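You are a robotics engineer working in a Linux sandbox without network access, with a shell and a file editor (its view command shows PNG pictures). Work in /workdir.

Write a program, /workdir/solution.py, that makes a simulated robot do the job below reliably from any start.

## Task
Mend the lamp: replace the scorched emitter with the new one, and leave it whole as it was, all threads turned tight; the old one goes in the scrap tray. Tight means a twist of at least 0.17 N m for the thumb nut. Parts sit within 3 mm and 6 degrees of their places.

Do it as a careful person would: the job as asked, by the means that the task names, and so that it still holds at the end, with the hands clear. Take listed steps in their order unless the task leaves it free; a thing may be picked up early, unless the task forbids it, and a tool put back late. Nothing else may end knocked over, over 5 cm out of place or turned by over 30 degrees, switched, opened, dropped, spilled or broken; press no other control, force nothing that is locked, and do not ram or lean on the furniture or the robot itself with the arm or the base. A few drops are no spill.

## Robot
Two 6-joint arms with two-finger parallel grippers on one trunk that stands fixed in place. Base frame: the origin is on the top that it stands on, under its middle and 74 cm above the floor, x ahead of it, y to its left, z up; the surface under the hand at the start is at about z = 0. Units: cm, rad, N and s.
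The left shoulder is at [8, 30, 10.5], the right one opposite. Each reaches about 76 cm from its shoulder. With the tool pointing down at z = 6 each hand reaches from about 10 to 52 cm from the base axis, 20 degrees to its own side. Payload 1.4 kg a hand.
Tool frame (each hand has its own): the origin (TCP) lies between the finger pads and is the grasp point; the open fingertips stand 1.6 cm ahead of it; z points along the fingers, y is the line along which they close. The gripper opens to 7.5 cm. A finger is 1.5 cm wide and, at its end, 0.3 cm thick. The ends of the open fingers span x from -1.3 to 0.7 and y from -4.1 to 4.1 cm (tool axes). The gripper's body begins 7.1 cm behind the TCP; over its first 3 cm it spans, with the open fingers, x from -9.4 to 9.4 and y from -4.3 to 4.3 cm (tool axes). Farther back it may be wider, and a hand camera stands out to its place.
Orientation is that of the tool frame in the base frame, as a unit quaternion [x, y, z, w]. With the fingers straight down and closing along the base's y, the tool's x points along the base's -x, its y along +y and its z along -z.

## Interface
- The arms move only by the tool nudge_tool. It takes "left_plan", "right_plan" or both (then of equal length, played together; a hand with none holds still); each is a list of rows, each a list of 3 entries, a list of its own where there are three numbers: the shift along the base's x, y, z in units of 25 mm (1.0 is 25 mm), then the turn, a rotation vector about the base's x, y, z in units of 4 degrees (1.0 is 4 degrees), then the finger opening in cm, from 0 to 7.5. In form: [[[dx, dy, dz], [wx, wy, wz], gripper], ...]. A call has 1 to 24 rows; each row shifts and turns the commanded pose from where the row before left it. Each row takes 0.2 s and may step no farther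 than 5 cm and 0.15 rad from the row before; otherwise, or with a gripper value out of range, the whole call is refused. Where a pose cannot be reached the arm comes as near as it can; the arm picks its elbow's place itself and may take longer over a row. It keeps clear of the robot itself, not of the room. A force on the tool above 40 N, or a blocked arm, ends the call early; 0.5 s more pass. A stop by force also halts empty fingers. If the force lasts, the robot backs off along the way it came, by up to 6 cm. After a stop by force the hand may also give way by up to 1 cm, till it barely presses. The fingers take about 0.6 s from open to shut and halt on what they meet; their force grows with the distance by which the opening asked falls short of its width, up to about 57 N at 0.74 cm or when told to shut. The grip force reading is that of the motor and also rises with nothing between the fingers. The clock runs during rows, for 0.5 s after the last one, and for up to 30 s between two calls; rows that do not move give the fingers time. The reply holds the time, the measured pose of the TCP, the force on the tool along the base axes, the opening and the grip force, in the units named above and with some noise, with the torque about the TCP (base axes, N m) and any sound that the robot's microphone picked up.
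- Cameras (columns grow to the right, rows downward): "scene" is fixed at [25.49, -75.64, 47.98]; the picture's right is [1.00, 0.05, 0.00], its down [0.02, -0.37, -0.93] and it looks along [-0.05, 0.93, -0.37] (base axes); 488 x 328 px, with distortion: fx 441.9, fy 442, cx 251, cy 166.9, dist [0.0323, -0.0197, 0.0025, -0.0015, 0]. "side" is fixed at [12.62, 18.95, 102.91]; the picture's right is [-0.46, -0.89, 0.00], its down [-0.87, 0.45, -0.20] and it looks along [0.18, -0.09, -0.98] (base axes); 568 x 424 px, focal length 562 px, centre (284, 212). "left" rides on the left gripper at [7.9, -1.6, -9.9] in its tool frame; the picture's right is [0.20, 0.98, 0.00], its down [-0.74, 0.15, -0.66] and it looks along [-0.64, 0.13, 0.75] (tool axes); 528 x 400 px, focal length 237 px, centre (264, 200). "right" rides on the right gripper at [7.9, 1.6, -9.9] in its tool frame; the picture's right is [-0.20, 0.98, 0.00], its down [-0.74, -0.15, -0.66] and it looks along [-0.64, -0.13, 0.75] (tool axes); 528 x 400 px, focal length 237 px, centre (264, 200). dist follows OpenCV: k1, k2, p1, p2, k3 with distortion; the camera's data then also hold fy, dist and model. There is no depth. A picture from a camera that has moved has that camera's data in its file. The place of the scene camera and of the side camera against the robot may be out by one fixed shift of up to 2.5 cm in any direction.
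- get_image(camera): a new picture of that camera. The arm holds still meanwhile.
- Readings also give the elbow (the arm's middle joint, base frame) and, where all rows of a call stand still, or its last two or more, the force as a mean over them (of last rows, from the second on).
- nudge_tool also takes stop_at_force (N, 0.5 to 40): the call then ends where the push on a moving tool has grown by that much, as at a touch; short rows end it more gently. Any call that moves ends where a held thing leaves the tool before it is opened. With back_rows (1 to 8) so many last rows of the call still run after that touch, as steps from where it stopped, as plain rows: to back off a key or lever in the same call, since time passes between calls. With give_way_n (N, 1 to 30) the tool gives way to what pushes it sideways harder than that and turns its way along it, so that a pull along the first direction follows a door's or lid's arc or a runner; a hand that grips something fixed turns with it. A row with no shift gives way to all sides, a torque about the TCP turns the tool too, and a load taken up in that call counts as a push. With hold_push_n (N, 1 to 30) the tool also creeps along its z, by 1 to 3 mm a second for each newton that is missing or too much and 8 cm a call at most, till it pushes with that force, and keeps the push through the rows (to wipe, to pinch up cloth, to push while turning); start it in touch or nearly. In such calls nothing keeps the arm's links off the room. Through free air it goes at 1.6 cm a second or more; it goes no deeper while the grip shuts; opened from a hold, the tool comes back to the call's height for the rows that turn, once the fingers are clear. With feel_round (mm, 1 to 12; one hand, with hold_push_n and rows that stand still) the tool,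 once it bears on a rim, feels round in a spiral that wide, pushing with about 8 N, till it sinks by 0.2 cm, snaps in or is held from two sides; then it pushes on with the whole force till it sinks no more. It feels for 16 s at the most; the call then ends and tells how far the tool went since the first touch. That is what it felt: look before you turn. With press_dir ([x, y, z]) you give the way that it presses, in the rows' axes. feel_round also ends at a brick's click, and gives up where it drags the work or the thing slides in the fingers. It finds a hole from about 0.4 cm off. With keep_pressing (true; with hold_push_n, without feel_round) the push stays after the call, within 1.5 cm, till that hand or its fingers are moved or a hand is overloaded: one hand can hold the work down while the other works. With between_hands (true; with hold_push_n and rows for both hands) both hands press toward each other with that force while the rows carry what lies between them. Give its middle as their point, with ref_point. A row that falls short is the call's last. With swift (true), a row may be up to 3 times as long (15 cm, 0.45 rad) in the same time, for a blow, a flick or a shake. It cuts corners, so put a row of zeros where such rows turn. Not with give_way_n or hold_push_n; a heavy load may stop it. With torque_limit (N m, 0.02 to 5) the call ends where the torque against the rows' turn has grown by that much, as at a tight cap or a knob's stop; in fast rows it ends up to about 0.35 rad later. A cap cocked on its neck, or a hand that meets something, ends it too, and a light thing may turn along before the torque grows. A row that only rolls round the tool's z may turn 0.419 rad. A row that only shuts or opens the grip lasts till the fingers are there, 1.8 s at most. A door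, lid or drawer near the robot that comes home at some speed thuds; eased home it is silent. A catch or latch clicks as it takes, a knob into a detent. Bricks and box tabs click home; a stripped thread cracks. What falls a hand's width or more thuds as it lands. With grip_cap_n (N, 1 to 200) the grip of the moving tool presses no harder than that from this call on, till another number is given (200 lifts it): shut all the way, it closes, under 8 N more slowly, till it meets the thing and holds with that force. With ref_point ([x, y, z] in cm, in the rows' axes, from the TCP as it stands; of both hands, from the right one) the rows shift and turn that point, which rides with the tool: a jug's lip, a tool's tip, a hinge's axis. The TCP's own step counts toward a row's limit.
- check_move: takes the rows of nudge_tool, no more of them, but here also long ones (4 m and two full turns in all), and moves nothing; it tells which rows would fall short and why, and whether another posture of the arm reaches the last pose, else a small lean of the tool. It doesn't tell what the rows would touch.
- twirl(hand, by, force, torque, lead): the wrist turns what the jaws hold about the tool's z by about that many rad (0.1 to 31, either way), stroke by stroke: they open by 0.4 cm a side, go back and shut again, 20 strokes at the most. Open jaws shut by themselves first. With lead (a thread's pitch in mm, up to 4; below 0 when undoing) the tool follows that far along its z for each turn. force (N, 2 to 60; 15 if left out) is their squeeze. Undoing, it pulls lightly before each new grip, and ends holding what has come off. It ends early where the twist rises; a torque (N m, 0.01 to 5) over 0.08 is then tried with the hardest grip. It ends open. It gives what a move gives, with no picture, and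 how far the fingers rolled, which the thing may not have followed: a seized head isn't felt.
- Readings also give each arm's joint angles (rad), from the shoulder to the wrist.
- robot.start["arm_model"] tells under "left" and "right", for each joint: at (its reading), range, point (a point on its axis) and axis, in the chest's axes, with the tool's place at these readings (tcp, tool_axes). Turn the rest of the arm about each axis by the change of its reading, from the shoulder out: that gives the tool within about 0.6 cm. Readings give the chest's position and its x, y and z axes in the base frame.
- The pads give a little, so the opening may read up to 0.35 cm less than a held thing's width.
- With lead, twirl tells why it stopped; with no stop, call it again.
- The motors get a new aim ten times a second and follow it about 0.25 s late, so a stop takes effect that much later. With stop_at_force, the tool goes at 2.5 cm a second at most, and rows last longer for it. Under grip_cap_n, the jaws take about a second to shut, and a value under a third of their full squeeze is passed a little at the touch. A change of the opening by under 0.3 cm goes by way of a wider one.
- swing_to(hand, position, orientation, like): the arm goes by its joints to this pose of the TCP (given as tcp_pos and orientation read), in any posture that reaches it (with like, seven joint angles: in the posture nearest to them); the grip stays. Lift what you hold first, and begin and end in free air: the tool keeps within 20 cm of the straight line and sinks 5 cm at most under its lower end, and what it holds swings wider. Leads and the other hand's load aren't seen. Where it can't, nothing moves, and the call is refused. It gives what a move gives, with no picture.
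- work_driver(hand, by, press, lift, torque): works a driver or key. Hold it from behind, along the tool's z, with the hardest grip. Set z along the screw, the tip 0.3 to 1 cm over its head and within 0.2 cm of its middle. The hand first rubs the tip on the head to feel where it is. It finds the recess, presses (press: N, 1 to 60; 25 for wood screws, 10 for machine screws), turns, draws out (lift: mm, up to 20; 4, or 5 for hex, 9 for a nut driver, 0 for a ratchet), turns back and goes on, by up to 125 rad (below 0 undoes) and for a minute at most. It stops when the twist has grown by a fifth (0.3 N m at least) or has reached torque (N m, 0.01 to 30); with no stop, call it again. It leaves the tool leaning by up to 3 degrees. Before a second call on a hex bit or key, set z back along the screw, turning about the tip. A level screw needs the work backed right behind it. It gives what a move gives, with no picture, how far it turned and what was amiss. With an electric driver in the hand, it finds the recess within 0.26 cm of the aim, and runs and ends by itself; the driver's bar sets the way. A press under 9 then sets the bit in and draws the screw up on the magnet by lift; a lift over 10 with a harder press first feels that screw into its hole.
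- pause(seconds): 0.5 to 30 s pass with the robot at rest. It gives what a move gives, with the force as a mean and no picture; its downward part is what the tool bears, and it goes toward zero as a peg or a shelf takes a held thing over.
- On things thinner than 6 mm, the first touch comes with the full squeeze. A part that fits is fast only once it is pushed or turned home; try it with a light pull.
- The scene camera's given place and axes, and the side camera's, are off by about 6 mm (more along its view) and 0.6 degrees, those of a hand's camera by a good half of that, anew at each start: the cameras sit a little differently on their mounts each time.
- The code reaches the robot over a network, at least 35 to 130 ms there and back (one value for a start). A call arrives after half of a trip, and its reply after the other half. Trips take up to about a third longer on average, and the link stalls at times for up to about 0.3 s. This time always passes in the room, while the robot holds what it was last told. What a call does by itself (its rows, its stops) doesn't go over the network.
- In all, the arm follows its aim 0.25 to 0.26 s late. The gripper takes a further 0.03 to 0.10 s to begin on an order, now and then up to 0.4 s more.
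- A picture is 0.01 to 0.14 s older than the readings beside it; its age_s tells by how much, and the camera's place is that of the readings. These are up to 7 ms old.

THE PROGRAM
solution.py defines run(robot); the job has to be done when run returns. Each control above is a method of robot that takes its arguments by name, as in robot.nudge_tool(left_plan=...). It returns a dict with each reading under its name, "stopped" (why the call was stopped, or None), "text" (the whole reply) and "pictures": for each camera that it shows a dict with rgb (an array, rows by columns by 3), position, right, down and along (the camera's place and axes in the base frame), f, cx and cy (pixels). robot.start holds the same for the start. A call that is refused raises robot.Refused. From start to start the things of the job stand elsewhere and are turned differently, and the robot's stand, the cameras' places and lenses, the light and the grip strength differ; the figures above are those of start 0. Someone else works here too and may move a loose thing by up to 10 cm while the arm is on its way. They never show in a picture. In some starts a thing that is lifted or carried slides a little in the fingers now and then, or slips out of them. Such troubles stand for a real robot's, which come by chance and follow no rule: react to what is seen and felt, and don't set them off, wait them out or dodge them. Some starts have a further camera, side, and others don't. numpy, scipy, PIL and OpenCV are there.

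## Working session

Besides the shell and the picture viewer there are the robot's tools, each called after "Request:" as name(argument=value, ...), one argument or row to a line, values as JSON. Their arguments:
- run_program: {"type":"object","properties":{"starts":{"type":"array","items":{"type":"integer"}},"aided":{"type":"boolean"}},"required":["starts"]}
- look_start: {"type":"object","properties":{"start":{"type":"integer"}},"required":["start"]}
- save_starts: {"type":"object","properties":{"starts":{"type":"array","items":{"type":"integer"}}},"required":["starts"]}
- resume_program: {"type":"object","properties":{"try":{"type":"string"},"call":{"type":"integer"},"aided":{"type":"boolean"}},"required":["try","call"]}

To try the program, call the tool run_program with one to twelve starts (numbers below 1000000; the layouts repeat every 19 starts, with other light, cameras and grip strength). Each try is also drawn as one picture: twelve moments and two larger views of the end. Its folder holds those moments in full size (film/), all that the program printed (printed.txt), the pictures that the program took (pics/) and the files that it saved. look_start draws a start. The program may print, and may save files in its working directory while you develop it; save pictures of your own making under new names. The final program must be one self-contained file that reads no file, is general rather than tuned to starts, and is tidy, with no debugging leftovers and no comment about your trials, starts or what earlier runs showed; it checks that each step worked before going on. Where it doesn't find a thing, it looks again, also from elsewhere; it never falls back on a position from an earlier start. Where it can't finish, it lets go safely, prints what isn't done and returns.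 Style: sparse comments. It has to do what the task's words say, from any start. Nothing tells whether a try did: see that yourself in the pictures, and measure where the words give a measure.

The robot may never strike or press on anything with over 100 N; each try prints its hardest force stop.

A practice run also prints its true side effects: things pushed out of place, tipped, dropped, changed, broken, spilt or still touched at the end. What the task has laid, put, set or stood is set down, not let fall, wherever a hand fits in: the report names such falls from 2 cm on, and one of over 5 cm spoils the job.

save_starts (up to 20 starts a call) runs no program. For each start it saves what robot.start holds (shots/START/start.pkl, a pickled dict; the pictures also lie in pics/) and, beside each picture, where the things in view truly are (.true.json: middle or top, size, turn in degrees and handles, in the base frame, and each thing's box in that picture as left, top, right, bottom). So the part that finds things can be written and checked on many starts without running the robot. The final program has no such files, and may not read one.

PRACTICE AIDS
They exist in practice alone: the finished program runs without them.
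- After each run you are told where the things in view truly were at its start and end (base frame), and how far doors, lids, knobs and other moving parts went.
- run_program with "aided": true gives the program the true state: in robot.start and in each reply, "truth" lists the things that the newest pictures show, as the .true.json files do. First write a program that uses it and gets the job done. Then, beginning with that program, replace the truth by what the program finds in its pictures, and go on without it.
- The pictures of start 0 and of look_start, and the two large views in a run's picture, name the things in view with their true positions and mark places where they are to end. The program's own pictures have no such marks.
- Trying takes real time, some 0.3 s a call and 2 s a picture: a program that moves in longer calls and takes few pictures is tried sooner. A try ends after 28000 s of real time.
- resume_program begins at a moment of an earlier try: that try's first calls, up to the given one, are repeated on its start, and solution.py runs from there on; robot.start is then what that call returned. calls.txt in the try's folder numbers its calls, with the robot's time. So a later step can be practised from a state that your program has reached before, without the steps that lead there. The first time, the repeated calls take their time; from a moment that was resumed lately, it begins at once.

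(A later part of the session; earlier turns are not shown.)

```bash
cd /workdir && cat src/h_nuts.py; cat src/c_models.py
```

```text
# ---------------------------------------------------------------- the thumb nuts

STROKE, LEAD = 1.7, 0.1 / (2 * np.pi)  # a stroke turns the hand from -STROKE to STROKE; cm per rad
THREAD = 0.61  # a nut comes off this high over its seat
NUT_GRIP = downward((0.1, 0, 1.87), 0)
NUT_OPEN, NUT_SHUT = 3.7, 1.5
TIGHT = 0.38  # N m beyond the friction, well over the 0.17 asked for


class Stud:
    """Turns a nut on one stud. Heights count from the nut's seat, angles from the middle of a stroke."""

    def __init__(self, worker, nut):
        self.worker, self.hand, self.bench, self.nut = worker, worker.hand, worker.bench, nut
        self.seat = flat(*nut.pose[:3, 3], self.hand.bearing(nut.pose[:3, 3]))
        self.height, self.angle, self.friction = 0.0, 0.0, []

    def place(self, angle, height=None):
        return self.seat @ flat(0, 0, self.height if height is None else height, angle)

    def carries_nut(self):
        if self.nut.lost:
            self.worker.find(self.nut)
        off = inv(self.seat) @ self.nut.pose
        return not self.hand.held and norm(off[:2, 3]) < 0.6 and abs(off[2, 3]) < THREAD + 0.5 and tilt_of(off) < 0.15

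    def measure(self):
        view, nut = self.hand.look_at_lamp(), self.nut
        others = self.bench.others(view, nut)
        fit = view.locate(NUT, view.world @ self.place(0), springs((0.01, 0.01, 0.2), 0.002), others, 10)
        if not self.bench.judge(nut, view, fit, others):
            nut.lost = True
            raise Trouble('a thumb nut is not on its stud')
        height = (inv(view.world @ self.seat) @ fit.T)[2, 3]
        LOG('nut', round(self.height, 3), round(height, 3), twist_of(inv(self.place(self.angle) @ NUT_GRIP) @ self.hand.tool()) / (1, 1, 1, DEG, DEG, DEG))
        if abs(height - self.height) > 0.18:
            self.height = height
        nut.pose, nut.lost = self.place(0), False

    def line_up(self, over=0.0):
        for _ in range(5):
            self.measure()
            goal = raised(self.place(self.angle), over) @ NUT_GRIP
            miss = twist_of(pose(-Z) @ inv(self.hand.tool()) @ goal @ pose(Z))
            size = max(norm(miss[:3]) / 0.18, norm(miss[3:5]) / (1.5 * DEG))
            if size > 1:
                self.hand.correct(goal, Z)
            if size < 2:
                return
        raise Trouble('the hand does not come to the thumb nut')

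    def approach(self, angle):
        self.angle = angle
        self.hand.travel(raised(self.place(angle), 2.2) @ NUT_GRIP, NUT_OPEN)
        self.line_up(2.2)
        self.hand.move(self.place(angle) @ NUT_GRIP, pace=0.6)

    def leave(self):
        self.hand.send([self.hand.q])
        self.hand.move(raised(self.hand.tool(), 3.2), opening=NUT_OPEN, pace=1)

    def turn(self, angle, opening=None, grip=NUT_GRIP, press=0.0):
        """Swings the hand round the stud, with the nut unless the fingers are open. Returns the twist against it."""
        hand, path, q = self.hand, [], self.hand.q
        height = self.height + (0 if opening == NUT_OPEN else LEAD * (angle - self.angle))
        n = 1 + int(abs(angle - self.angle) / (0.3 if opening == NUT_OPEN else 0.25))
        for at, level in np.linspace((self.angle, self.height), (angle, height), n + 1)[1:]:
            q = hand.solve(self.place(at, level - press) @ grip, q)
            if q is None:
                raise Trouble('a thumb nut is out of reach')
            path.append(q)
        reply = hand.follow(path, opening=opening, swift=True)
        twist = -np.sign(angle - self.angle) * reply[hand.name + '_torque'][2]
        LOG('turn', round(angle, 2), 'twist', twist, 'gap', hand.gap, reply[hand.name + '_force'])
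        self.angle, self.height = angle, height
        return twist

    def comes_off(self, grip=None):
        """Pulls lightly at the gripped nut, and ends holding it if it is free."""
        hand, nut = self.hand, self.nut
        q, before = hand.q, hand.tool()
        hand.hold(nut, inv(self.place(self.angle)) @ before if grip is None else grip)
        hand.move(raised(before, 1.2), pace=0.5)
        LOG('pull', round(hand.tool()[2, 3] - before[2, 3], 2), hand.reply[hand.name + '_force'])
        if hand.tool()[2, 3] < before[2, 3] + 0.45:
            hand.held, nut.pose = None, self.place(0)
            hand.send([q])
        return hand.held is nut

    def undo(self):
        if self.carries_nut():
            self.approach(-STROKE)
            for _ in range(20):
                self.line_up()
                self.turn(STROKE, NUT_SHUT)
                if self.height > THREAD and self.comes_off():
                    self.worker.lift(1.0)
                    break
                self.turn(-STROKE, NUT_OPEN)
            else:
                raise Trouble('a thumb nut does not come off')
        self.worker.clear_away(self.nut)

    def start(self):
        """Sets the nut on the stud and turns it till the thread holds it."""
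        for _ in range(3):
            self.worker.take_squarely(self.nut)
            seat = self.worker.thread(self.nut, self.place(0, THREAD), STUD_TOP - NUT_FOOT - THREAD)
            self.angle, self.height = yaw_of(inv(self.seat) @ seat), THREAD
            self.hand.held, self.nut.pose = None, seat
            self.turn(-STROKE, grip=self.nut.grip, press=0.3)
            if not self.comes_off(self.nut.grip):
                return
        raise Trouble('a thumb nut does not take its thread')

    def run_down(self):
        """Screws the nut on till it is just short of the frame, which would tip under one nut alone."""
        if self.carries_nut():
            self.approach(STROKE)
        else:
            self.start()
            self.turn(STROKE, NUT_OPEN)
        for _ in range(20):
            self.line_up()
            left = (self.height - 0.025) / LEAD
            if left < 0.5:
                return self.leave()
            twist = self.turn(STROKE - min(left, 2 * STROKE), NUT_SHUT)
            self.friction.append(twist)
            if left < 2 * STROKE or (twist > np.median(self.friction) + 0.25 and self.height < 0.15):
                return self.leave()
            if self.height > THREAD - 0.04 and self.comes_off():
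                self.start()
            self.turn(STROKE, NUT_OPEN)
        raise Trouble('a thumb nut does not run down')

    def tighten(self, wanted):
        """Turns in ever smaller steps till the twist is reached or the fingers slip. Returns the angle that it took."""
        friction, turned = np.clip(np.median(self.friction or [0.1]), 0.03, 0.2), 0.0
        self.approach(0.9)
        for _ in range(8):
            self.line_up()
            self.hand.fingers(NUT_SHUT)
            twist = peak = 0.0
            while self.angle > -STROKE + 0.3:
                by = np.clip((wanted - twist) / 1.2, 0.07, min(0.3, 0.07 + turned))
                twist, turned = self.turn(self.angle - by) - friction, turned + by
                peak = max(peak, twist)
                if twist >= wanted or (peak > 0.3 and twist < peak - 0.1):
                    self.leave()
                    return turned
            self.hand.send([self.hand.q])
            self.turn(0.9, NUT_OPEN)
        raise Trouble('a thumb nut does not get tight')


# ---------------------------------------------------------------- the job

def fit_emitter(worker):
    bench = worker.bench
    if not bench.old.settled and worker.hand.held is not bench.new:
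        worker.clear_away(bench.old)
    worker.fit(bench.new, SINK_TOP, PIN_TOP)


def tighten_evenly(studs):
    for stud in studs[::-1]:
        stud.tighten(TIGHT / 2)
    for i in range(8):
        if studs[1 - i % 2].tighten(TIGHT) < 0.3 and i > 0:
            return
    raise Trouble('the thumb nuts do not stay tight')


def inspect_lamp(worker, studs):
    hand, bench = worker.hand, worker.bench
    hand.travel(hand.facing(bench.lamp.middle(), 0, 1, 13), 7.5)
    if not worker.seated(bench.frame, FRAME_FOOT):
        raise Trouble('the window frame is not on its seat')
    for stud in studs:
        stud.measure()
        if stud.height > 0.3:
            raise Trouble('a thumb nut is not down on the window frame')


def persist(worker, action, tries=10):
    for attempt in range(tries):
        try:
            if attempt:
                worker.back_off()
            return action()
        except Exception:
            LOG('TROUBLE', WHY())
            if attempt == tries - 1:
                raise


def withdraw(worker):
    """Sets down what the hand still holds and takes the hand out of the way."""
    hand = worker.hand
    if hand.held:
        worker.set_aside()
    hand.travel(hand.post(-0.45, 22, 15), 7.5)


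def run(robot):
    bench = Bench()
    try:
        hand, view, fit = choose_hand([Hand(robot, name, bench) for name in ('right', 'left')])
        worker = Worker(hand)
        worker.survey(view, fit)
    except Exception as trouble:
        print(f'Nothing is done: {trouble}.')
        return
    studs = [Stud(worker, nut) for nut in bench.nuts]
    steps = [('take off the first thumb nut', studs[0].undo),
             ('take off the second thumb nut', studs[1].undo),
             ('lift off the window frame', lambda: worker.clear_away(bench.frame)),
             ('put the scorched emitter in the scrap tray', lambda: worker.discard(bench.old)),
             ('fit the new emitter', lambda: fit_emitter(worker)),
             ('put the window frame back', lambda: worker.fit(bench.frame, FRAME_FOOT, STUD_TOP)),
             ('screw on the first thumb nut', studs[0].run_down),
             ('screw on the second thumb nut', studs[1].run_down),
             ('tighten the thumb nuts', lambda: tighten_evenly(studs)),
             ('check the lamp', lambda: inspect_lamp(worker, studs)),
             ('check the scrap tray', lambda: worker.discard(bench.old))]
    try:
        while steps:
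            LOG('STEP', steps[0][0])
            hand.relax()
            persist(worker, steps[0][1])
            del steps[0]
        print('The lamp is mended.')
    except Exception as trouble:
        print(f'Stopped: {trouble}. Not done: {", ".join(name for name, _ in steps)}.')
    try:
        if steps:
            worker.back_off()
        persist(worker, lambda: withdraw(worker), 3)
    except Exception as trouble:
        print(f'The hand is not clear: {trouble}.')
    LOG('DONE')


# ---------------------------------------------------------------- shapes of the gripper

FINGER_FRONT = ((0.63, 0.281, 1.45), (0.64, 0.752, -1.2), (0.665, 0.929, -1.7),
                (0.665, 1.603, -3.3), (0.673, 2.225, -4.8))
FINGER_BACK = ((-0.764, 0.017, 1.202), (-1.864, 0.026, -0.023), (-3.464, 0.135, -1.823), (-5.064, 0.239, -3.61))
# Cuts through a finger: z, x from, x to, y from, y to.
FINGER_CUTS = ((1.6, -0.45, 0.62, 0.0, 0.27), (-1.3, -3.0, 0.68, 0.08, 0.78), (-4.0, -5.5, 0.75, 0.2, 1.9),
               (-5.2, -10.0, 0.8, 0.25, 2.4), (-7.1, -10.0, 0.85, 0.3, 2.7))
TIP = 1.6


def finger_edges(gap, side):
    model = Model()
    for s in (-1, 1):
        def at(x, y, z):
            return x, s * (y + gap / 2), z
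        for a, b, n in zip(FINGER_FRONT, FINGER_FRONT[1:], (20, 4, 14, 14)):
            model.line(at(*a), at(*b), n)
        if gap / 2 + 1.65 * s * side > 1:
            for a, b in zip(FINGER_BACK, FINGER_BACK[1:]):
                model.line(at(*a), at(*b), 10)
        model.line(at(0.56, 0.08, 1.57), at(0.56, 0.2, 1.57), 3, 3.0)
        model.line(at(0.56, -0.022, 1.0), at(0.87, 0.277, -5.6), 20, 0.3)
    model.line((0.612, side * (gap / 2 - 3.1), -6.382), (0.612, side * (gap / 2 - 1.8), -6.382), 12)
    return model.line((0.649, -side * (gap / 2 + 0.8), -6.19), (0.649, -side * (gap / 2 + 2.3), -6.19), 12)


def finger_hulls(gap):
    cuts = [corners((x0, y0 + gap / 2, z), (x1, y1 + gap / 2, z))[::2] for z, x0, x1, y0, y1 in FINGER_CUTS]
    return [np.vstack(pair) * (1, s, 1) for s in (-1, 1) for pair in zip(cuts, cuts[1:])]


PALM, WRIST = corners((-10, -4.4, -11), (0.9, 4.4, -6.3)), corners((-13, -3.5, -19), (9.6, 3.5, -9.8))
FINGER_SKIN = np.vstack([np.vstack([hull, Solid(hull).skin(0.7 - 0.15 * hull[0, 2])]) for hull in finger_hulls(0.01)])
MOTOR_SWEEP = [(*((-4.4, 0) - 9.5 * toward(angle)), -13.5) for angle in np.linspace(-2.2, 2.2, 13)]
HAND_SKIN = np.vstack([PALM, WRIST, MOTOR_SWEEP, Solid(PALM).skin(1.8), Solid(WRIST).skin(2.4)])


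def gripper_points(gap):
    return np.vstack([FINGER_SKIN + gap / 2 * np.sign(FINGER_SKIN) * Y, HAND_SKIN])


def find_mount(shots, told, side):
    """The tool's pose in the hand camera's frame, from the fingers' outlines at known openings."""
    sights = [(picture, finger_edges(gap, side), ()) for picture, gap in shots]
    tries = told @ np.array([pose(d) for d in itertools.product(np.arange(-1.2, 1.21, 0.15), repeat=3)])
    scores = np.concatenate([sum(picture.scores(model.edges[::2], some) for picture, model, _ in sights)
                             for some in np.array_split(tries, 10)])
    about_lens = np.eye(6)
    about_lens[:3, 3:] = -np.cross(inv(told)[:3, 3], np.eye(3)).T
    stiffness = about_lens.T @ springs(0.1, 0.002) @ about_lens
    fits = [refine(sights, tries[i], told, stiffness) for i in np.argsort(-scores)[:3]]
    return max(fits, key=lambda fit: fit.support)


# ---------------------------------------------------------------- shapes of the lamp

STUD_Y, STUD_TOP, PIN, PIN_TOP = 3.4, 7.9, np.array([-1.305, 1.5]), 5.6
SINK_TOP, FRAME_FOOT, NUT_FOOT = 5.0, 6.2, 7.2
FRAME_FLIP = pose(1.02 * Z, rot(np.pi * Y))
LABEL = corners((-2.85, -3.2, 4.0), (-2.8, 3.2, 5.0))


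def body_model():
    model = Model().rectangle(3.97, 7.47, 0.75, 24, 36).block(3.97, 7.47, 0, 0.75)
    for x, y in itertools.product((-3.01, 3.01), (-6.61, 6.61)):
        model.circle(x, y, 1.04, 0.437, 10).circle(x, y, 1.04, 0.145, 6)
    model.rectangle(2.8, 4.79, 4.99, 16, 24).uprights(2.8, 4.79, 0.75, 4.99, 8).block(2.8, 4.79, 0.75, 4.99)
    for s in (-1, 1):
        model.line((-2.8, s * 4.79, 0.75), (2.8, s * 4.79, 0.75), 16)
        model.line((-2.83, s * 3.11, 4.06), (-2.83, s * 3.11, 4.96), 3)
        model.rod((0, s * STUD_Y, SINK_TOP), (0, s * STUD_Y, 7.75), 0.294, 12).circle(0, s * STUD_Y, 7.88, 0.211, 12)
        model.rod((*s * PIN, SINK_TOP), (*s * PIN, PIN_TOP), 0.19, 0)
    return model.line((-2.83, -3.11, 4.06), (-2.83, 3.11, 4.06), 14).rod((0, -4.79, 2.5), (0, -6.5, 2.5), 0.58, 6)


def emitter_model():
    model = Model().rectangle(1.8, 2.0, 1.2, 14, 14).rectangle(1.8, 2.0, 0.01, 14, 14).block(1.8, 2.0, 0.01, 1.2)
    model.uprights(1.8, 2.0, 0, 1.2, 4).rectangle(1.212, 1.212, 1.247, 10, 10)
    for x, y in itertools.product(0.562 * np.arange(-1.5, 2), repeat=2):
        model.circle(x, y, 1.25, 0.209, 8, 0.3)
    for s, z in itertools.product((-1, 1), (0.01, 1.2)):
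        model.circle(*s * PIN, z, 0.242, 14)
    return model.plain(*[np.linspace(-1, 1, 9)] * 2, 0)


def frame_model():
    model = Model().rectangle(2.19, 4.595, 1.0, 16, 30).rectangle(2.19, 4.595, 0.02, 16, 30)
    for z in (0.02, 1.0):
        model.circle(0, 0, z, 1.54, 36).circle(0, STUD_Y, z, 0.385, 14).circle(0, -STUD_Y, z, 0.385, 14)
        model.plain((-1.6, -1, 1, 1.6), np.linspace(-4, 4, 17), z, lambda x, y: abs(y) > 1.8)
    return model.uprights(2.19, 4.595, 0, 1.0, 3).block(2.19, 4.595, 0.02, 1.0)


def nut_model():
    model = Model().circle(0, 0, 1.507, 1.164, 36).circle(0, 0, 0.486, 1.234, 36).circle(0, 0, 1.5, 0.313, 16)
    model.circle(0, 0, 0.42, 0.7, 24).circle(0, 0, 0.03, 0.68, 24).circle(0, 0, 0.03, 0.33, 16)
    model.plain(*[np.linspace(-0.9, 0.9, 19)] * 2, 1.5, lambda x, y: 0.5 < np.hypot(x, y) < 0.9)
    return model.rod((0, 0, 0.03), (0, 0, 0.49), 0.68, 2).rod((0, 0, 0.49), (0, 0, 1.45), 1.23, 4)


def tray_model():
    model = Model().rectangle(4.95, 6.47, 2.86, 24, 30).rectangle(4.81, 6.23, 0.0, 24, 30).block(4.8, 6.22, 0, 0.4)
    for axis, s in itertools.product((0, 1), (-1, 1)):
        wall = np.vstack([corners((-x, -y, z), (x, y, z)) for x, y, z in ((4.81, 6.23, 0), (4.95, 6.47, 2.86))])
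        wall[wall[:, axis] * s < 0, axis] = s * (4.6, 6.1)[axis]
        model.solids.append(Solid(wall))
    return model


def on_chip(x, y, z):
    return (z > 1.19) & (abs(x) < 1.21) & (abs(y) < 1.21)


BODY = body_model().painted(lambda x, y, z: OPAQUE)
NEW_EMITTER = emitter_model().painted(lambda x, y, z: np.where(on_chip(x, y, z), PALE, WARM))
OLD_EMITTER = emitter_model().painted(lambda x, y, z: np.where(on_chip(x, y, z), DARK, WARM))
EMITTERS = NEW_EMITTER, OLD_EMITTER
FRAME = frame_model().painted(lambda x, y, z: np.where(np.hypot(x, y) < 1.6, CLEAR, GREY))
WINDOW = Model().circle(0, 0, 0.02, 1.54, 36).circle(0, 0, 1.0, 1.54, 36).block(2.19, 4.595, 0.02, 1.0)
NUT = nut_model().painted(lambda x, y, z: np.where(np.hypot(x, y) < 0.35, CLEAR, WARM))
TRAY = tray_model().painted(lambda x, y, z: RED)
LAMP = (BODY.plus(FRAME, flat(0, 0, FRAME_FOOT))
        .plus(NUT, flat(0, STUD_Y, NUT_FOOT)).plus(NUT, flat(0, -STUD_Y, NUT_FOOT)))
```

```bash
cd /workdir && cat src/e_bench.py src/f_hand.py
```

```text
# ---------------------------------------------------------------- what is known of the bench

MAP_CORNER, MAP_SHAPE = np.array([-15, -90]), (100, 180)
CELLS = grid(*(MAP_CORNER[i] + np.arange(MAP_SHAPE[i]) for i in (0, 1)))
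TRUNK_RADIUS, FOOT_RADIUS, FOOT_HEIGHT, ARM_RADIUS = 6.0, 7.0, 16.0, 13.0
LEVEL, LOOSE = np.array([1, 1, 0.3, 0, 0, 1]), np.ones(6)


class Thing:
    def __init__(self, name, model, ups=(Z,)):
        self.name, self.model, self.ups = name, model, ups
        self.pose = self.grip = None
        self.lost, self.mounted, self.settled, self.side_unknown = True, False, False, False
        self.mirages, self.fumbles = [], []

    def middle(self):
        return apply(self.pose, self.model.middle)

    def span(self):
        heights = apply(self.pose, self.model.outline)[:, 2]
        return heights.min(), heights.max()

    def twins(self, T):
        """The other poses that it may have with much the same outline."""
        turns = [np.pi * X] if self.model is NUT else []
        if self.model in EMITTERS:
            turns = [np.pi / 2 * Z, np.pi * X, np.pi * unit(X + Y)]
        waist = self.model.solids[-1].points.mean(axis=0)
        return [T @ pose(waist, rot(turn)) @ pose(-waist) for turn in turns if turn[2] or not self.settled]


def level_springs(T):
    to_base = np.kron(np.eye(2), T[:3, :3])
    return to_base.T @ springs((0.5, 0.5, 0.25), (0.005, 0.005, 0.2)) @ to_base


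class Bench:
    """The things of the job, and a map of where the table is bare."""

    def __init__(self):
        self.lamp, self.tray = Thing('lamp', BODY), Thing('scrap tray', TRAY)
        self.frame = Thing('window frame', FRAME, (Z, X, Y))
        self.old = Thing('scorched emitter', OLD_EMITTER, (Z, -Z, X, Y))
        self.new = Thing('new emitter', NEW_EMITTER, (Z, -Z, X, Y))
        self.nuts = [Thing('thumb nut', NUT, (Z, -Z, X, rot(39 * DEG * Y) @ Z)) for _ in range(2)]
        self.tray.settled = self.new.settled = True
        self.things = [self.lamp, self.tray, self.frame, self.old, self.new] + self.nuts
        self.seen, self.bare, self.leaflet_foot = np.zeros((3,) + MAP_SHAPE, bool)
        self.fences, self.leeway = np.zeros((2,) + MAP_SHAPE)
        self.fence((0, 0), TRUNK_RADIUS)
        self.chart()

    def known(self, *but):
        return [thing for thing in self.things if not thing.lost and thing not in but]

    def swap_emitters(self):
        """Puts right that each emitter has been taken for the other."""
        old, new = self.old, self.new
        old.pose, old.lost, old.mounted, old.settled, new.pose = new.pose, False, True, False, old.pose
        new.lost, new.mounted = True, False

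    def others(self, view, *but):
        return [(thing.model, view.world @ thing.pose) for thing in self.known(*but)]

    def chart(self, view=None):
        """Whatever is neither bare table nor a known thing is taken to stand the taller the wider it is."""
        if view:
            points = apply(view.world, CELLS)
            inside = (points[:, 2] > 1) & (abs(view.project(points) - view.centre) < view.size / 2 - 3).all(axis=1)
            table = cv2.erode(view.colours[TABLE].astype(np.uint8), np.ones((3, 3), np.uint8))
            self.seen |= inside.reshape(MAP_SHAPE)
            self.bare |= (inside & (table[view.pixels(points)] > 0) & (norm(points) < 65)).reshape(MAP_SHAPE)
        explained = self.bare.ravel().copy()
        for thing in self.known():
            explained |= self.distance(CELLS + thing.span()[0] * Z, [thing]) < 2.5
        self.depth = remoteness(explained.reshape(MAP_SHAPE)).clip(0, 50)
        heights = np.where(self.depth > 0, 4 + 2 * (self.depth - 1) * self.seen, 0)
        self.heights = (np.maximum(heights, self.fences) - self.leeway).clip(0)

    def mark_leaflet(self):
        """What is wide and stands beyond the lamp slopes up from its near edge, and may overhang at its sides."""
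        beyond = (CELLS[:, 0] > self.lamp.middle()[0] + 4).reshape(MAP_SHAPE)
        wide = (cv2.dilate(self.depth, disc(15)) > 5) & (self.depth > 0) & beyond
        behind = np.maximum.accumulate(wide, axis=0).cumsum(axis=0)
        self.fences = np.maximum(self.fences, cv2.dilate(2.0 * (behind + (behind > 0)), np.ones((1, 9), np.uint8)))
        self.leaflet_foot = (self.fences > 0) & (self.fences < 13)
        self.chart()

    def venture(self, thing):
        """Narrows the margin at the leaflet's foot round a thing that lies there, if any margin is left."""
        away = (norm(CELLS - thing.middle()) - thing.model.radius).reshape(MAP_SHAPE)
        margin = self.leaflet_foot & (self.leeway < 6)
        if not (margin & (away < 2)).any():
            return False
        self.leeway[margin & (away < 8)] += 2
        self.chart()
        return True

    def fence(self, place, radius, height=100):
        self.fences[(norm(CELLS[:, :2] - place) < radius).reshape(MAP_SHAPE)] = height

    @staticmethod
    def cells(points):
        return tuple(np.clip(points[:, :2] - MAP_CORNER + 0.5, 0, np.array(MAP_SHAPE) - 1).astype(int).T)

    @staticmethod
    def distance(points, things):
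        least = np.full(len(points), 99.0)
        for thing in things:
            local = apply(inv(thing.pose), points)
            near = norm(local - thing.model.middle) < thing.model.radius + 10
            for solid in thing.model.solids:
                least[near] = np.minimum(least[near], solid.distance(local[near]))
        return least

    def clearance(self, points, *but):
        return np.minimum(points[:, 2] - self.heights[self.cells(points)], self.distance(points, self.known(*but)))

    def ground(self, points, *but):
        """The height of the level face under each point."""
        height = np.zeros(len(points))
        for thing in self.known(*but):
            for solid in thing.model.solids:
                top = apply(thing.pose, solid.points)[:, 2].max()
                over = solid.distance(apply(inv(thing.pose), points * (1, 1, 0) + (top - 0.2) * Z)) < 0
                height = np.where(over & (points[:, 2] > top), np.maximum(height, top), height)
        return height

    def by_prop(self, points, thing, reach):
        """Which points are within reach of something that the thing may lean on."""
        to_fence = remoteness(self.fences > 0)[self.cells(points)]
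        return np.minimum(self.distance(points, self.known(thing)), to_fence) < reach

    def resting(self, thing, T):
        """The pose near T in which the thing lies flat on what is under it, if there is one."""
        model, middle = thing.model, apply(T, thing.model.middle)
        up = max(np.vstack([np.eye(3), -np.eye(3), thing.ups]) @ T[:3, :3].T, key=lambda axis: axis[2])
        T = pose(middle, rot(swing(up, Z)) @ T[:3, :3]) @ pose(-model.middle)
        drop = apply(T, model.outline)[:, 2].min() - self.ground(middle[None], thing)[0]
        propped = self.by_prop(apply(T, model.specks[:, :3]), thing, 0.6).any()
        level = angle_between(up, Z) < (0.02 + 0.2 / model.radius if propped else 0.35)
        return raised(T, -drop) if level and -1.5 < drop < 0.9 else None

    def judge(self, thing, view, fit, others, bar=1.12):
        """The fit's score if edges and colours both bear it out, else 0."""
        likeness, shown = view.likeness(thing.model, fit.T, others)
        good = fit.support > 0.32 and likeness > 0.45 and fit.support + likeness > bar and shown > 0.35
        LOG('judge', thing.name, good, round(fit.support, 2), round(likeness, 2), round(shown, 2), round(view.clutter(thing.model, fit.T, others), 2), round(view.spill(thing.model, fit.T), 2), round(fit.score), (inv(view.world) @ fit.T)[:3, 3], round(tilt_of(inv(view.world) @ fit.T) / DEG))
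        if not good:
            return 0
        windowless = (thing.model is FRAME
                      and view.refine(WINDOW, fit.T, fit.T, springs(0.02, 0.003), others, BLURS[2:]).support < 0.35)
        return max(1, view.merit(thing.model, fit, others) - 40 * windowless)

    def possible(self, thing, T):
        """Whether the thing neither floats nor sticks in another."""
        skin = apply(T, thing.model.specks[:, :3])
        inside = (self.distance(skin, self.known(thing, self.tray)) < -0.25) | (skin[:, 2] < -1.3)
        return inside.mean() < 0.07 and min(skin[:, 2].min(), self.distance(skin, self.known(thing)).min()) < 1.3

    @staticmethod
    def amid_table(thing, view, T, others):
        """Whether bare table shows round the thing, as it doesn't round a printed one."""
        ring = [rot(k * np.pi / 12 * Z) @ X * (thing.model.radius + 1.2) for k in range(24)]
        points = apply(view.world, apply(T, thing.model.middle) * (1, 1, 0) + ring)
        points = points[view.open_to_view(points, others + [(thing.model, view.world @ T)])]
        return view.colours[TABLE][view.pixels(points)].sum() >= 0.5 * len(points) - 2

    def settle(self, thing, view, fit, others):
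        """The fit and the pose that it stands for, laid flat where that is likely."""
        for first in (True, False):
            if thing.pose is not None:
                spin = yaw_of(inv(fit.T) @ view.world @ thing.pose)
                fit.T = fit.T @ flat(0, 0, 0, spin if thing.model is NUT else np.pi * round(spin / np.pi))
            T, middle = inv(view.world) @ fit.T, thing.model.middle
            if thing.model is NUT and abs(T[2, 2]) < 0.94:
                T = T @ flat(0, 0, 0, np.arctan2(T[2, 1], T[2, 0]))
                fit.T = view.world @ T
            rest = self.resting(thing, T)
            if rest is None:
                return fit, T
            if first:
                start = pose(apply(T, middle) - apply(rest, middle)) @ rest
                fit = view.refine(thing.model, view.world @ start, view.world @ rest, level_springs(rest), others)
        return fit, rest

    def adopt(self, thing, view, fits, bar=1.12):
        """Takes the best of these fits for the thing's pose and returns it. The first has a head start."""
        others, rated = self.others(view, thing), []
        for i, fit in enumerate(fits):
            if fit.support > 0.25:
                fit, T = self.settle(thing, view, fit, others)
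                fit.score = self.judge(thing, view, fit, others, bar)
                middle = apply(T, thing.model.middle)
                if fit.support < 0.55 and any(norm(middle - place) < 1.5 for place in thing.mirages):
                    continue
                if fit.score > 0 and self.possible(thing, T) and self.amid_table(thing, view, T, others):
                    fit.score += 8 * (tilt_of(T) < 0.01 and thing.model is not NUT)
                    rated.append((fit.score + 4 * (i == 0), fit, T))
        if not rated:
            return None
        _, fit, thing.pose = max(rated, key=lambda one: one[0])
        thing.lost = False
        return fit

    def track(self, thing, view, loose=False, twins=False):
        """Finds the thing near its last pose, or near that pose's twins."""
        model, others = thing.model, self.others(view, thing)
        priors = [level_springs(thing.pose)]
        if loose and not thing.settled:
            priors.append(springs(0.3, 0.12 / model.radius))
        fit = best_of(view.locate(model, view.world @ thing.pose, prior, others, 20) for prior in priors)
        rivals = [view.refine(model, T, T, springs(0.3, 0.03), others) for T in thing.twins(fit.T) if twins]
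        return self.adopt(thing, view, [fit] + rivals, 1.0)

    def weigh(self, thing, guesses, views):
        """Takes the guess at the thing's pose that the views together bear out best. Returns its fits in them."""
        trials = []
        for guess in guesses:
            trials.append([])
            for view in views:
                thing.pose = guess
                fit = self.track(thing, view, loose=True)
                trials[-1] += [(fit, thing.pose)] if fit else []
        best = max(trials, key=lambda trial: sum(max(fit.score - 35, 1) for fit, _ in trial))
        thing.pose = max(best, key=lambda pair: pair[0].score, default=(None, guesses[0]))[1]
        return [fit for fit, _ in best]

    def sift(self, thing, view):
        """Wipes the colours of the other known things and of all that is too wide for a part, like the leaflet."""
        points = apply(view.world, CELLS)
        wide = (view.colours[GREY] | view.colours[WARM])[view.pixels(points)]
        wide = (wide & view.open_to_view(points, self.others(view, thing))).reshape(MAP_SHAPE).astype(np.uint8)
        for operation, size in ((cv2.MORPH_CLOSE, 3), (cv2.MORPH_OPEN, 9), (cv2.MORPH_DILATE, 5)):
            wide = cv2.morphologyEx(wide, operation, disc(size))
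        wide[self.bare] = 0
        camera = inv(view.world)
        rays = view.rays(np.indices(view.size).T).reshape(-1, 3) @ camera[:3, :3].T
        wide = wide[self.cells(camera[:3, 3] - rays * camera[2, 3] / np.minimum(rays[:, 2:], -0.01))]

        def cover(other, outline, margin=9):
            return view.shadow([apply(view.world @ other.pose, outline)], margin) > 0
        colour, (plate, sink) = thing.model.colour, (solid.points for solid in BODY.solids[:2])
        covers = [cover(self.lamp, plate) & ~cover(self.lamp, sink, 1) if colour == GREY else cover(self.lamp, LABEL)]
        covers += [cover(other, other.model.outline) for other in self.known(thing) if other.model.colour == colour]
        view.moot |= view.colours[colour] & np.any(covers + [wide.reshape(view.blind.shape)], axis=0)
        view.colours &= ~view.moot

    def spot(self, thing, view):
        """Searches the whole picture for the thing lying flat and, if it has fallen, askew near other things."""
        self.sift(thing, view)
        model, others = thing.model, self.others(view, thing)
        spacing = 0.3 + 0.1 * model.radius
        ground = grid(np.arange(0, 56, spacing), np.arange(-70, 70, spacing))
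        ground = ground[((self.depth < model.radius + 1.5) & (self.fences < 5))[self.cells(ground)]]
        near = self.by_prop(ground, thing, model.radius)
        ground[:, 2] = self.ground(ground + 20 * Z, thing)
        colourless = remoteness(view.colours[model.colour])

        def plausible(middles):
            points = apply(view.world, middles)
            good = colourless[view.pixels(points)] * points[:, 2] < 0.6 * model.radius * view.f
            good[good] = view.open_to_view(points[good], others)
            return good
        guesses = lying(model, ground[plausible(ground + 2 * model.middle)], [Z] if thing.grip is None else thing.ups)
        fits = [view.refine(model, T, T, level_springs(inv(view.world) @ T), others)
                for T in view.climb(model, guesses, LEVEL, 200)]
        if not thing.settled:
            middles = RANDOM.choice(ground[near], 300000) + RANDOM.uniform(0.3, 1 + model.radius, (300000, 1)) * Z
            middles = middles[plausible(middles)]
            middles = np.repeat(middles, 1 + min(20, 100000 // (1 + len(middles))), axis=0)
            guesses = poses(middles, Rotation.random(len(middles) + 1, RANDOM).as_matrix()[1:])
            fits += [view.refine(model, T, T, springs(0.3, 0.1), others)
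                     for T in view.climb(model, guesses, LOOSE, 400)]
        return self.adopt(thing, view, fits)


# ---------------------------------------------------------------- a hand that sees

class Hand(Arm):
    """The joint readings are off by a bias, which pictures of things of known pose reveal."""

    def __init__(self, robot, name, bench):
        super().__init__(robot, name)
        self.bench, self.held = bench, None
        self.told_mount, self.finger_shots = self.mount, []
        self.usual_bias = np.zeros(6)
        self.study_fingers(robot.start['pictures'][name])

    def study_fingers(self, data):
        self.finger_shots.append((Picture(data), self.gap))
        self.mount = find_mount(self.finger_shots, self.told_mount, self.side).T

    def send(self, commands, opening=None, **options):
        reply = super().send(commands, opening, **options)
        if self.held:
            part, part.pose = self.held, self.tool() @ inv(self.held.grip)
            if self.gap < self.opening + 0.2 or 'left the tool' in (reply['stopped'] or ''):
                self.held, part.lost = None, True
                raise Trouble(f'the {part.name} slipped out')
        if reply['stopped']:
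            raise Trouble(reply['stopped'])
        return reply

    def look(self, study=False):
        data = self.robot.get_image(camera=self.name)['pictures'][self.name]
        if study:
            self.study_fingers(data)
        self.bias = self.usual_bias
        view = View(data, self.mount, self.gap, self.q, self.tool())
        if self.held:
            self.check_grip(view)
        return view

    def hold(self, part, grip):
        """grip is the tool's pose in the part's frame. A nut, being round, is taken to face as the hand does."""
        self.held, part.grip = part, flat(0, 0, 0, -heading_of(grip)) @ grip if part.model is NUT else grip
        part.pose, part.mounted, part.settled = self.tool() @ inv(part.grip), False, False
        part.mirages, part.fumbles = [], []

    def check_grip(self, view):
        """Measures where the held part sits in the fingers."""
        part, prior = self.held, self.mount @ inv(self.held.grip)
        others = self.bench.others(view, part)
        first = fit = view.locate(part.model, prior, springs(0.3, 0.04), others)

        def merit(one):
            return view.merit(part.model, one, others) + 6 * (one is first)
        if fit.support < 0.55 or view.likeness(part.model, fit.T, others)[0] < 0.65:
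            slides = RANDOM.normal(size=(4000, 6)) * (0.6, 0.1, 0.6, 0.04, 0.4, 0.04)
            middle = inv(part.grip) @ pose(part.model.middle)
            turns = Rotation.from_rotvec(slides[:, 3:]).as_matrix()
            guesses = self.tool() @ poses(middle[:3, 3] + slides[:, :3], turns @ middle[:3, :3])
            fits = [view.refine(part.model, T, T, springs(0.3, 0.04), others)
                    for T in view.climb(part.model, guesses, LOOSE / 2)]
            fit = max([first] + [one for one in fits if one.score > first.score], key=merit)
        if part.model is NUT and view.clutter(NUT, fit.T, others) > 0.3:
            fit = max(fit, view.locate(NUT, part.twins(prior)[0], springs(0.3, 0.04), others), key=merit)
        self.hold(part, inv(fit.T) @ self.mount)

    def anchor(self, T):
        """Takes the bias under which the tool has the pose T."""
        q = self.solve(T, self.q)
        if q is not None:
            self.bias = self.bias + q - self.q
        if self.held:
            self.held.pose = self.tool() @ inv(self.held.grip)

    def look_at_lamp(self):
        bench, view = self.bench, self.look()
        model, mounted = BODY, [thing for thing in bench.known() if thing.mounted]
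        for thing in mounted:
            model = model.plus(thing.model, inv(bench.lamp.pose) @ thing.pose)
        fit = view.locate(model, view.world @ bench.lamp.pose, springs(0.15, (0.002, 0.002, 0.004)),
                          bench.others(view, bench.lamp, *mounted))
        LOG('lamp', round(fit.support, 2), round(fit.count), twist_of(inv(view.world @ bench.lamp.pose) @ fit.T) / (1, 1, 1, DEG, DEG, DEG))
        if fit.support < 0.4:
            raise Trouble('the lamp is out of sight')
        self.anchor(bench.lamp.pose @ inv(fit.T) @ self.mount)
        view.world = self.mount @ inv(self.tool())
        return view

    def calibrate(self, sightings, lamp):
        """Fits the bias and the lamp's pose to (joint readings, fit of the lamp) pairs."""
        floor = np.linalg.inv(springs(0.04, 0.003))
        weights = [np.linalg.cholesky(np.linalg.inv(4 * fit.cov + floor)).T for _, fit in sightings]

        def misses(x):
            return np.concatenate([x[:6] / 0.05] + [
                weight @ twist_of(inv(fit.T) @ self.mount @ inv(self.forward(q + x[:6])) @ flat(x[6], x[7], 0, x[8]))
                for (q, fit), weight in zip(sightings, weights)])
        x = least_squares(misses, np.r_[self.usual_bias, lamp[:2, 3], yaw_of(lamp)], loss='soft_l1', x_scale='jac').x
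        self.bias = self.usual_bias = x[:6]
        LOG('calibrate', x[:6] / DEG, x[6:], abs(misses(x)[6:]).reshape(-1, 6).max(axis=1))
        return flat(x[6], x[7], 0, x[8])

    def post(self, inward, radius, height, lean=0.0):
        bearing = -self.side * inward
        return downward((*(self.foot + radius * toward(bearing)), height), bearing, lean)

    def facing(self, place, turn, back, height, lean=0.0):
        heading = self.bearing(place) + turn
        return downward((*(place[:2] - back * toward(heading)), height), heading, lean)

    def reaches(self, *places):
        return all(self.room(q) > 0.06 and not self.folded(q) for q in map(self.solve, places))

    def slack(self, T, opening, *but):
        """By how much the gripper clears everything, less an allowance that grows from the fingertips back."""
        points = gripper_points(opening)
        return (self.bench.clearance(apply(T, points), *but) - np.minimum(0.12 + 0.1 * (TIP - points[:, 2]), 0.6)).min()

    def eased(self, T):
        """T turned as far as the wrist's range calls for, or None."""
        S = T
        for _ in range(8):
            q = self.solve(S)
            if q is None or norm(twist_of(inv(T) @ S)) > 0.32:
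                break
            if self.room(q) > 0.02:
                return S
            S = pose(T[:3, 3], self.forward(np.clip(q, *(self.limits + (0.05, -0.05)).T) + self.bias)[:3, :3])
        return None

    def route(self, stops, opening):
        """Poses through the stops, each raised as far as it takes to pass over things, or None."""
        points = gripper_points(max(opening, self.gap))
        if self.held:
            load = np.vstack([self.held.model.outline, self.held.model.specks[::3, :3]])
            points = np.vstack([points, apply(inv(self.held.grip), load)])

        def clear(T, lift):
            return self.bench.clearance(apply(raised(T, lift), points), self.held) > 1.6
        points = points[clear(stops[0], 12)]
        line = stops[:1] + [T for A, B in zip(stops, stops[1:]) for T in self.between(A, B, 2.5)]
        heights = [T[2, 3] + next((lift for lift in np.arange(0, 16, 0.4) if clear(T, lift).all()), 99) for T in line]
        path = [self.eased(raised(T, max(heights[max(i - 1, 0):i + 2]) - T[2, 3])) for i, T in enumerate(line)]
        return None if any(T is None for T in path) else path

    def way_to(self, goal, opening):
        start = self.tool()
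        detours = [[]]
        for radius, ends in itertools.product((None, 22, 30), ([goal], [start], [start, goal])):
            detours.append([self.post(-self.side * self.bearing(T[:3, 3]), radius or norm(T[:2, 3] - self.foot), 12)
                            for T in ends])
        detours += [[self.post(inward, 28, 12)] for inward in (0.5, 0)]
        return next(filter(None, (self.route([start, *stops, goal], opening) for stops in detours)), None)

    def travel(self, goal, opening=None):
        path = self.way_to(goal, opening or 0)
        if not path:
            raise Trouble('there is no clear way')
        self.move(*path, goal, opening=opening)

    def look_from(self, goal):
        """A view from the goal or from as near above it as is free, or None."""
        opening = None if self.held else 7.5
        path = self.way_to(goal, opening or 0)
        if not path or self.folded(self.solve(path[-1])):
            return None
        self.move(*path, opening=opening)
        return self.look()

    def park(self):
        self.move(self.post(-0.45, 22, 15))
```

```bash
cd /workdir && cp -r src src_039 && ./build.sh /dev/null && python3 -m py_compile solution.py && cat dev.py | head -70; cat src/d_arm.py
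```

```text
import glob,os
def LOG(*x):
    if VERB[0]: print(*x)
VERB=[0]
from util import *
for _f in sorted(glob.glob('/workdir/src/*.py')): exec(compile(open(_f).read(),_f,'exec'))
def overlay(pic,items,sc=3,crop=None,pad=15,label=''):
    im=cv2.resize(np.clip(pic.rgb,0,255).astype(np.uint8)[...,::-1],None,fx=sc,fy=sc,interpolation=cv2.INTER_CUBIC);U=[]
    cols=[(0,0,255),(0,255,0),(255,0,255),(0,255,255),(255,255,0)]
    for i,(m,T,*oth) in enumerate(items):
        rows,keep=pic.visible(m,T,*oth);uv=pic.project(apply(T,rows[keep,:3]));U.append(uv)
        for u in uv: cv2.circle(im,tuple(np.round(((u+0.5)*sc-0.5)*16).astype(int)),14,cols[i%5],-1,cv2.LINE_AA,4)
    if crop is not None:
        U=np.vstack(U) if U else np.zeros((0,2))
        if len(crop)==2:
            c=(U.min(0)+U.max(0))/2 if len(U) else pic.size/2
            a=np.clip(c-np.array(crop)/2,0,pic.size-np.array(crop)).astype(int);crop=[*a,*(a+crop)]
        im=im[int(crop[1]*sc):int(crop[1]*sc)+int((crop[3]-crop[1])*sc),int(crop[0]*sc):int(crop[0]*sc)+int((crop[2]-crop[0])*sc)].copy()
    cv2.putText(im,label,(3,14),0,0.5,(0,255,255),1)
    return im
def sheet(ims,cols,name='/workdir/pics/o.png'):
    ims=list(ims)
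    while len(ims)%cols: ims.append(ims[0]*0)
    cv2.imwrite(name,np.vstack([np.hstack(ims[i:i+cols]) for i in range(0,len(ims),cols)]))
def tool_of(o,h): return pose(o[h+'_tcp_pos'],Rotation.from_quat(o[h+'_orientation']).as_matrix())
def bundle(build,par,sig,views,blurs=(2,1.5,1,1,.7,.7,.5,.5,.5)):
    """views: dicts with pic,T,prior,K,arg,others"""
    names=list(par);x=np.array([par[n] for n in names],float);x0=x.copy();S=np.diag([1/sig.get(n,sig['*'])**2 for n in names])
    for blur in blurs:
        A=S.copy();b=-S@(x-x0);keepv=[];cache={}
        for v in views:
            for pic,arg,oth in v['s']:
                if arg not in cache: cache[arg]=[build(dict(zip(names,x+d)),arg) for d in np.vstack([0*x,1e-3*np.eye(len(x))])]
            f=refine([(p,cache[a][0],o) for p,a,o in v['s']],v['T'],v['prior'],v['K'],(blur,));T=v['T']=f.T;v['fit']=f
            if f.support<v.get('min',0.1): continue
            acc=[]
            for pic,arg,oth in v['s']:
                ms=cache[arg];rows,keep=pic.visible(ms[0],T,oth);rows=rows[keep]
                if len(rows)<8: continue
                uv,n=pic.normals(rows,T);where,merit=pic.crossings(uv,n,np.ceil(2+2*blur))
                bel=merit*np.exp(-.5*(where/blur)**2);sh=bel/(bel.sum(1,keepdims=True)+.15)*rows[:,6:]/blur**2
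                eye=inv(T)[:3,3]
                acc.append((sh.sum(1,keepdims=True),(sh*where).sum(1),pic.jacobian(rows,T,n),np.array([((pic.project(apply(T,m.samples(eye)[keep,:3]))-uv)*n).sum(1)/1e-3 for m in ms[1:]]).T))
            w,r,J,G=[np.concatenate(z) for z in zip(*acc)]
            H=np.linalg.inv(J.T@(J*w)+v['K']);C=G.T@(J*w)
            A+=G.T@(G*w)-C@H@C.T;b+=G.T@r-C@H@(J.T@r-v['K']@twist_of(inv(v['prior'])@T));keepv.append((v,H@C.T))
        d=np.linalg.solve(A,b);x+=d
        for v,M in keepv: v['T']=v['T']@step(-M@d)
    sd=np.sqrt(np.diag(np.linalg.inv(A)))
    print(' '.join(f'{n}={a:.3f}({s:.3f})' for n,a,s in zip(names,x,sd)))
    return dict(zip(names,x))
def nominal(h):
    s=1 if h=='left' else -1
    return pose((7.9,-1.65*s,-10.0),Rotation.from_matrix(np.array([[.2*s,.98,0],[-.74,.152*s,-.657],[-.642,.132*s,.754]]).T).as_matrix())
if os.path.exists('/workdir/pics/o.png'): os.remove('/workdir/pics/o.png')
class Fake:
    def __init__(s,start): s.start=start
def views(run,hands=None):
    L=load(run);st=L[0][2];A={};out=[];last=st
    for i,(n,k,o) in enumerate(L):
        if n=='get_image':
            h=k['camera']
            if h not in('left','right') or (hands and h not in hands): continue
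            if h not in A:
                a=A[h]=Arm(Fake(st),h);a.mount=find_mount([(Picture(st['pictures'][h]),a.gap)],a.mount,a.side).T
            a=A[h];a.read(last);out.append((i,a,lambda d=o['pictures'][h],a=a,g=a.gap,q=a.q:View(d,a.mount,g,q,a.forward(q+a.bias))))
        elif 'left_joint angles' in o: last=o
    return out
class Replay:
    """R=Replay(dir); R.at(n) -> (bench, hand, view) as they stood when call n (a get_image) returned"""


# ---------------------------------------------------------------- one arm

JOINTS = [0, 1, 3, 4, 5, 6]
DOWN = pose(R=np.diag([-1.0, 1.0, -1.0]))
# A joint rests under a command of SAG from its angle, and trails a moving command by DRAG.
SAG = np.array([0, -0.004, -0.002, -0.001, 0, 0])
DRAG = np.array([0.007, 0.019, 0.0165, 0.0135, 0.014, 0.013])
# A command held for one row moves a joint by KICK_GAIN times what it has beyond KICK.
KICK = np.array([0.014, 0.032, 0.026, 0.022, 0.020, 0.019])
KICK_GAIN = np.array([0.3, 0.65, 0.7, 0.38, 0.38, 0.42])


class Trouble(Exception):
    pass


def downward(p, heading, lean=0.0):
    """The fingers point down, the camera looks toward the heading; lean swings the fingertips that way."""
    return flat(*p, heading) @ pose(R=rot(-lean * Y)) @ DOWN


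def heading_of(T):
    return np.arctan2(-T[0, 1], T[1, 1])


class Arm:
    """Joint-wise control through the tool's rows, so that each joint's friction can be allowed for."""

    def __init__(self, robot, name):
        self.robot, self.name = robot, name
        self.side = 1 if name == 'left' else -1
        model, chest = robot.start['arm_model'][name], np.array(robot.start['chest position'])
        self.zero, self.limits = np.array(model['at'])[JOINTS], np.array(model['range'])[JOINTS]
        self.points, self.axes = np.array(model['point'])[JOINTS] + chest, unit(np.array(model['axis'])[JOINTS])
        self.home = pose(model['tcp'] + chest, Rotation.from_matrix(np.array(model['tool_axes']).T).as_matrix())
        self.foot = self.points[0, :2]
        self.bias = np.zeros(6)
        self.kick = {1: KICK.copy(), -1: KICK.copy()}
        self.read(robot.start)
        self.sent, self.opening = self.forward(self.q), min(self.gap, 7.5)
        self.mount = inv(Picture(robot.start['pictures'][name]).told) @ self.sent

    def read(self, reply):
        self.reply = reply
        self.q = np.array(reply[self.name + '_joint angles'])[JOINTS]
        self.gap = reply[self.name + '_finger_gap']
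        return reply

    def chain(self, q):
        R, t, axes, points = np.eye(3), np.zeros(3), np.empty((6, 3)), np.empty((6, 3))
        for i in range(6):
            axes[i], points[i] = R @ self.axes[i], R @ self.points[i] + t
            R = R @ rot(self.axes[i] * (q[i] - self.zero[i]))
            t = points[i] - R @ self.points[i]
        return pose(t, R) @ self.home, axes, points

    def forward(self, q):
        return self.chain(q)[0]

    def jacobian(self, q, point=(0, 0, 0)):
        T, axes, points = self.chain(q)
        return T, np.vstack([np.cross(axes, apply(T, point) - points).T, axes.T])

    def tool(self):
        return self.forward(self.q + self.bias)

    def bearing(self, p):
        return np.arctan2(p[1] - self.foot[1], p[0] - self.foot[0])

    def solve(self, T, seed=None):
        """The joint readings at which the tool truly has this pose, or None."""
        if seed is None:
            bearing = self.bearing(apply(T, apply(inv(self.home), self.points[5])))
            q = self.zero.copy()
            q[0] = bearing * np.sign(self.axes[0, 2])
            q[5] = wrap(heading_of(T) - bearing) * np.sign(self.axes[5, 2])
        else:
            q = seed + self.bias
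        for _ in range(20):
            now, J = self.jacobian(q)
            miss = np.r_[T[:3, 3] - now[:3, 3], cv2.Rodrigues(T[:3, :3] @ now[:3, :3].T)[0].ravel()]
            if abs(miss).max() < 1e-4:
                return q - self.bias
            change = np.linalg.solve(J.T @ J + 1e-9 * np.eye(6), J.T @ miss)
            q = q + change / max(1, abs(change).max() / 0.4)
        return None

    def room(self, q):
        """How far the joints are from their ends and the elbow from straight."""
        if q is None:
            return -1.0
        return min((q - self.limits[:, 0]).min(), (self.limits[:, 1] - q).min(), (q[2] - 0.3) / 2)

    def folded(self, q):
        """Whether the wrist or the hand's camera comes too near the upper arm."""
        T, _, points = self.chain(q)
        camera, upper_arm = apply(T, inv(self.mount)[:3, 3]) - points[1], unit(points[2] - points[1])
        return q[2] > 2.55 or norm(camera - max(camera @ upper_arm, 0) * upper_arm) < 6.5

    def load(self, q):
        """Each joint's friction against its usual one: the shoulder's grows with the reach."""
        return np.array([1, max(norm(self.chain(q)[2][5, :2] - self.foot), 20) / 31.5, 1, 1, 1, 1])

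    def send(self, commands, opening=None, **options):
        """Plays joint commands, one a row, after the fingers have gone to the opening."""
        rows, stride = [], 3 if options.get('swift') else 1
        if opening is not None:
            self.opening = float(np.clip(opening, 0, 7.5))
            rows.append([[0, 0, 0], [0, 0, 0], self.opening])
        for q in commands:
            T = self.forward(np.clip(q + SAG, self.limits[:, 0] + 0.02, self.limits[:, 1] - 0.02))
            shift, turn = T[:3, 3] - self.sent[:3, 3], rotvec(T[:3, :3] @ self.sent[:3, :3].T)
            n = 1 + int(max(norm(shift) / 4.9, norm(turn) / 0.148) / stride)
            # The robot keeps its command to a tenth of a millimetre.
            shift = (shift / n).round(2)
            rows += [[(shift / 2.5).tolist(), (turn / DEG / 4 / n).tolist(), float(self.opening)]] * n
            self.sent = pose(self.sent[:3, 3] + n * shift, T[:3, :3])
        for i in range(0, len(rows), 24):
            try:
                reply = self.read(self.robot.nudge_tool(**{self.name + '_plan': rows[i:i + 24]}, **options))
                stop = reply['stopped'] or ('out of reach' in reply['text'] and 'the arm fell short')
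            except self.robot.Refused as refusal:
                stop = f'a move was refused ({refusal})'
            if stop:
                self.relax()
                return {**self.reply, 'stopped': stop}
        return self.reply

    def relax(self):
        """Puts the command where the arm stands."""
        self.sent = self.forward(self.q + SAG)
        orientation = Rotation.from_matrix(self.sent[:3, :3]).as_quat()
        with contextlib.suppress(self.robot.Refused):
            self.read(self.robot.swing_to(hand=self.name, position=self.sent[:3, 3].tolist(),
                                          orientation=orientation.tolist(), like=np.insert(self.q, 2, 0).tolist()))

    def fingers(self, opening, **options):
        return self.send([], opening, **options)

    def follow(self, path, rest=2, **options):
        commands, lead = [], np.zeros(6)
        for before, q in zip([self.q] + path, path):
            lead = np.clip(lead + (q - before) / 0.005, -1, 1)
            commands.append(q + DRAG * self.load(q) * lead)
        return self.send(commands + commands[-1:] * rest, **options)

    def between(self, A, B, pace=3.0):
        """Poses from A to B, round the arm's foot."""
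        def spread(T):
            bearing, heading = self.bearing(T[:3, 3]), heading_of(T)
            lean = rotvec(rot(-heading * Z) @ (T @ DOWN)[:3, :3])
            return np.r_[bearing, norm(T[:2, 3] - self.foot), T[2, 3], bearing + wrap(heading - bearing), lean]
        a, b = spread(A), spread(B)
        n = 1 + int(max(norm(B[:3, 3] - A[:3, 3]) / pace, norm(b[3:] - a[3:]) / 0.13))
        return [flat(*(self.foot + v[1] * toward(v[0])), v[2], v[3]) @ pose(R=rot(v[4:])) @ DOWN
                for v in np.linspace(a, b, n + 1)[1:]]

    def move(self, *stops, pace=3.0, **options):
        path, q = [], self.q
        for A, B in zip((self.tool(),) + stops, stops):
            for T in self.between(A, B, pace):
                q = self.solve(T, q)
                if q is None:
                    raise Trouble('a pose is out of reach')
                path.append(q)
        return self.follow(path, **options)

    def hop(self, change):
        """Moves each joint by a small angle: far ones by a held command, near ones by a short kick."""
        start, way, load = self.q, np.sign(change), self.load(self.q)
        far = abs(change) > np.array([0.007, 0.014, 0.014, 0.012, 0.012, 0.012])
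        held = np.where(far, change + way * (DRAG * load + 0.002), 0)
        kick = np.where(far, held, way * load * np.where(way > 0, self.kick[1], self.kick[-1]) + change / KICK_GAIN)
        self.send([start + held] * (3 if far.any() else 1) + [start + kick, start + change])
        short = (start + change - self.q) * way / KICK_GAIN
        for i in np.flatnonzero((way != 0) & ~far):
            table = self.kick[int(way[i])]
            table[i] = np.clip(table[i] + 0.3 * np.clip(short[i], -0.012, 0.012), 0.55 * KICK[i], 1.8 * KICK[i])

    def correct(self, T, point=(0, 0, 0), height=0.15, lean=0.9 * DEG):
        """One hop toward T. The wrist, which takes finer steps, alone places the point if height and lean allow."""
        now, J = self.jacobian(self.q + self.bias, point)
        miss = np.r_[apply(T, point) - apply(now, point), rotvec(T[:3, :3] @ now[:3, :3].T)]
        change = np.r_[0, 0, 0, np.linalg.solve(J[[0, 1, 5], 3:], miss[[0, 1, 5]])]
        left = miss - J @ change
        if abs(left[2]) > height or norm(left[3:5]) > lean:
            change = np.linalg.solve(J, miss)
        self.hop(np.where(abs(change) > (0.0015, 0.002, 0.002, 0.0008, 0.001, 0.003), change, 0))
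```

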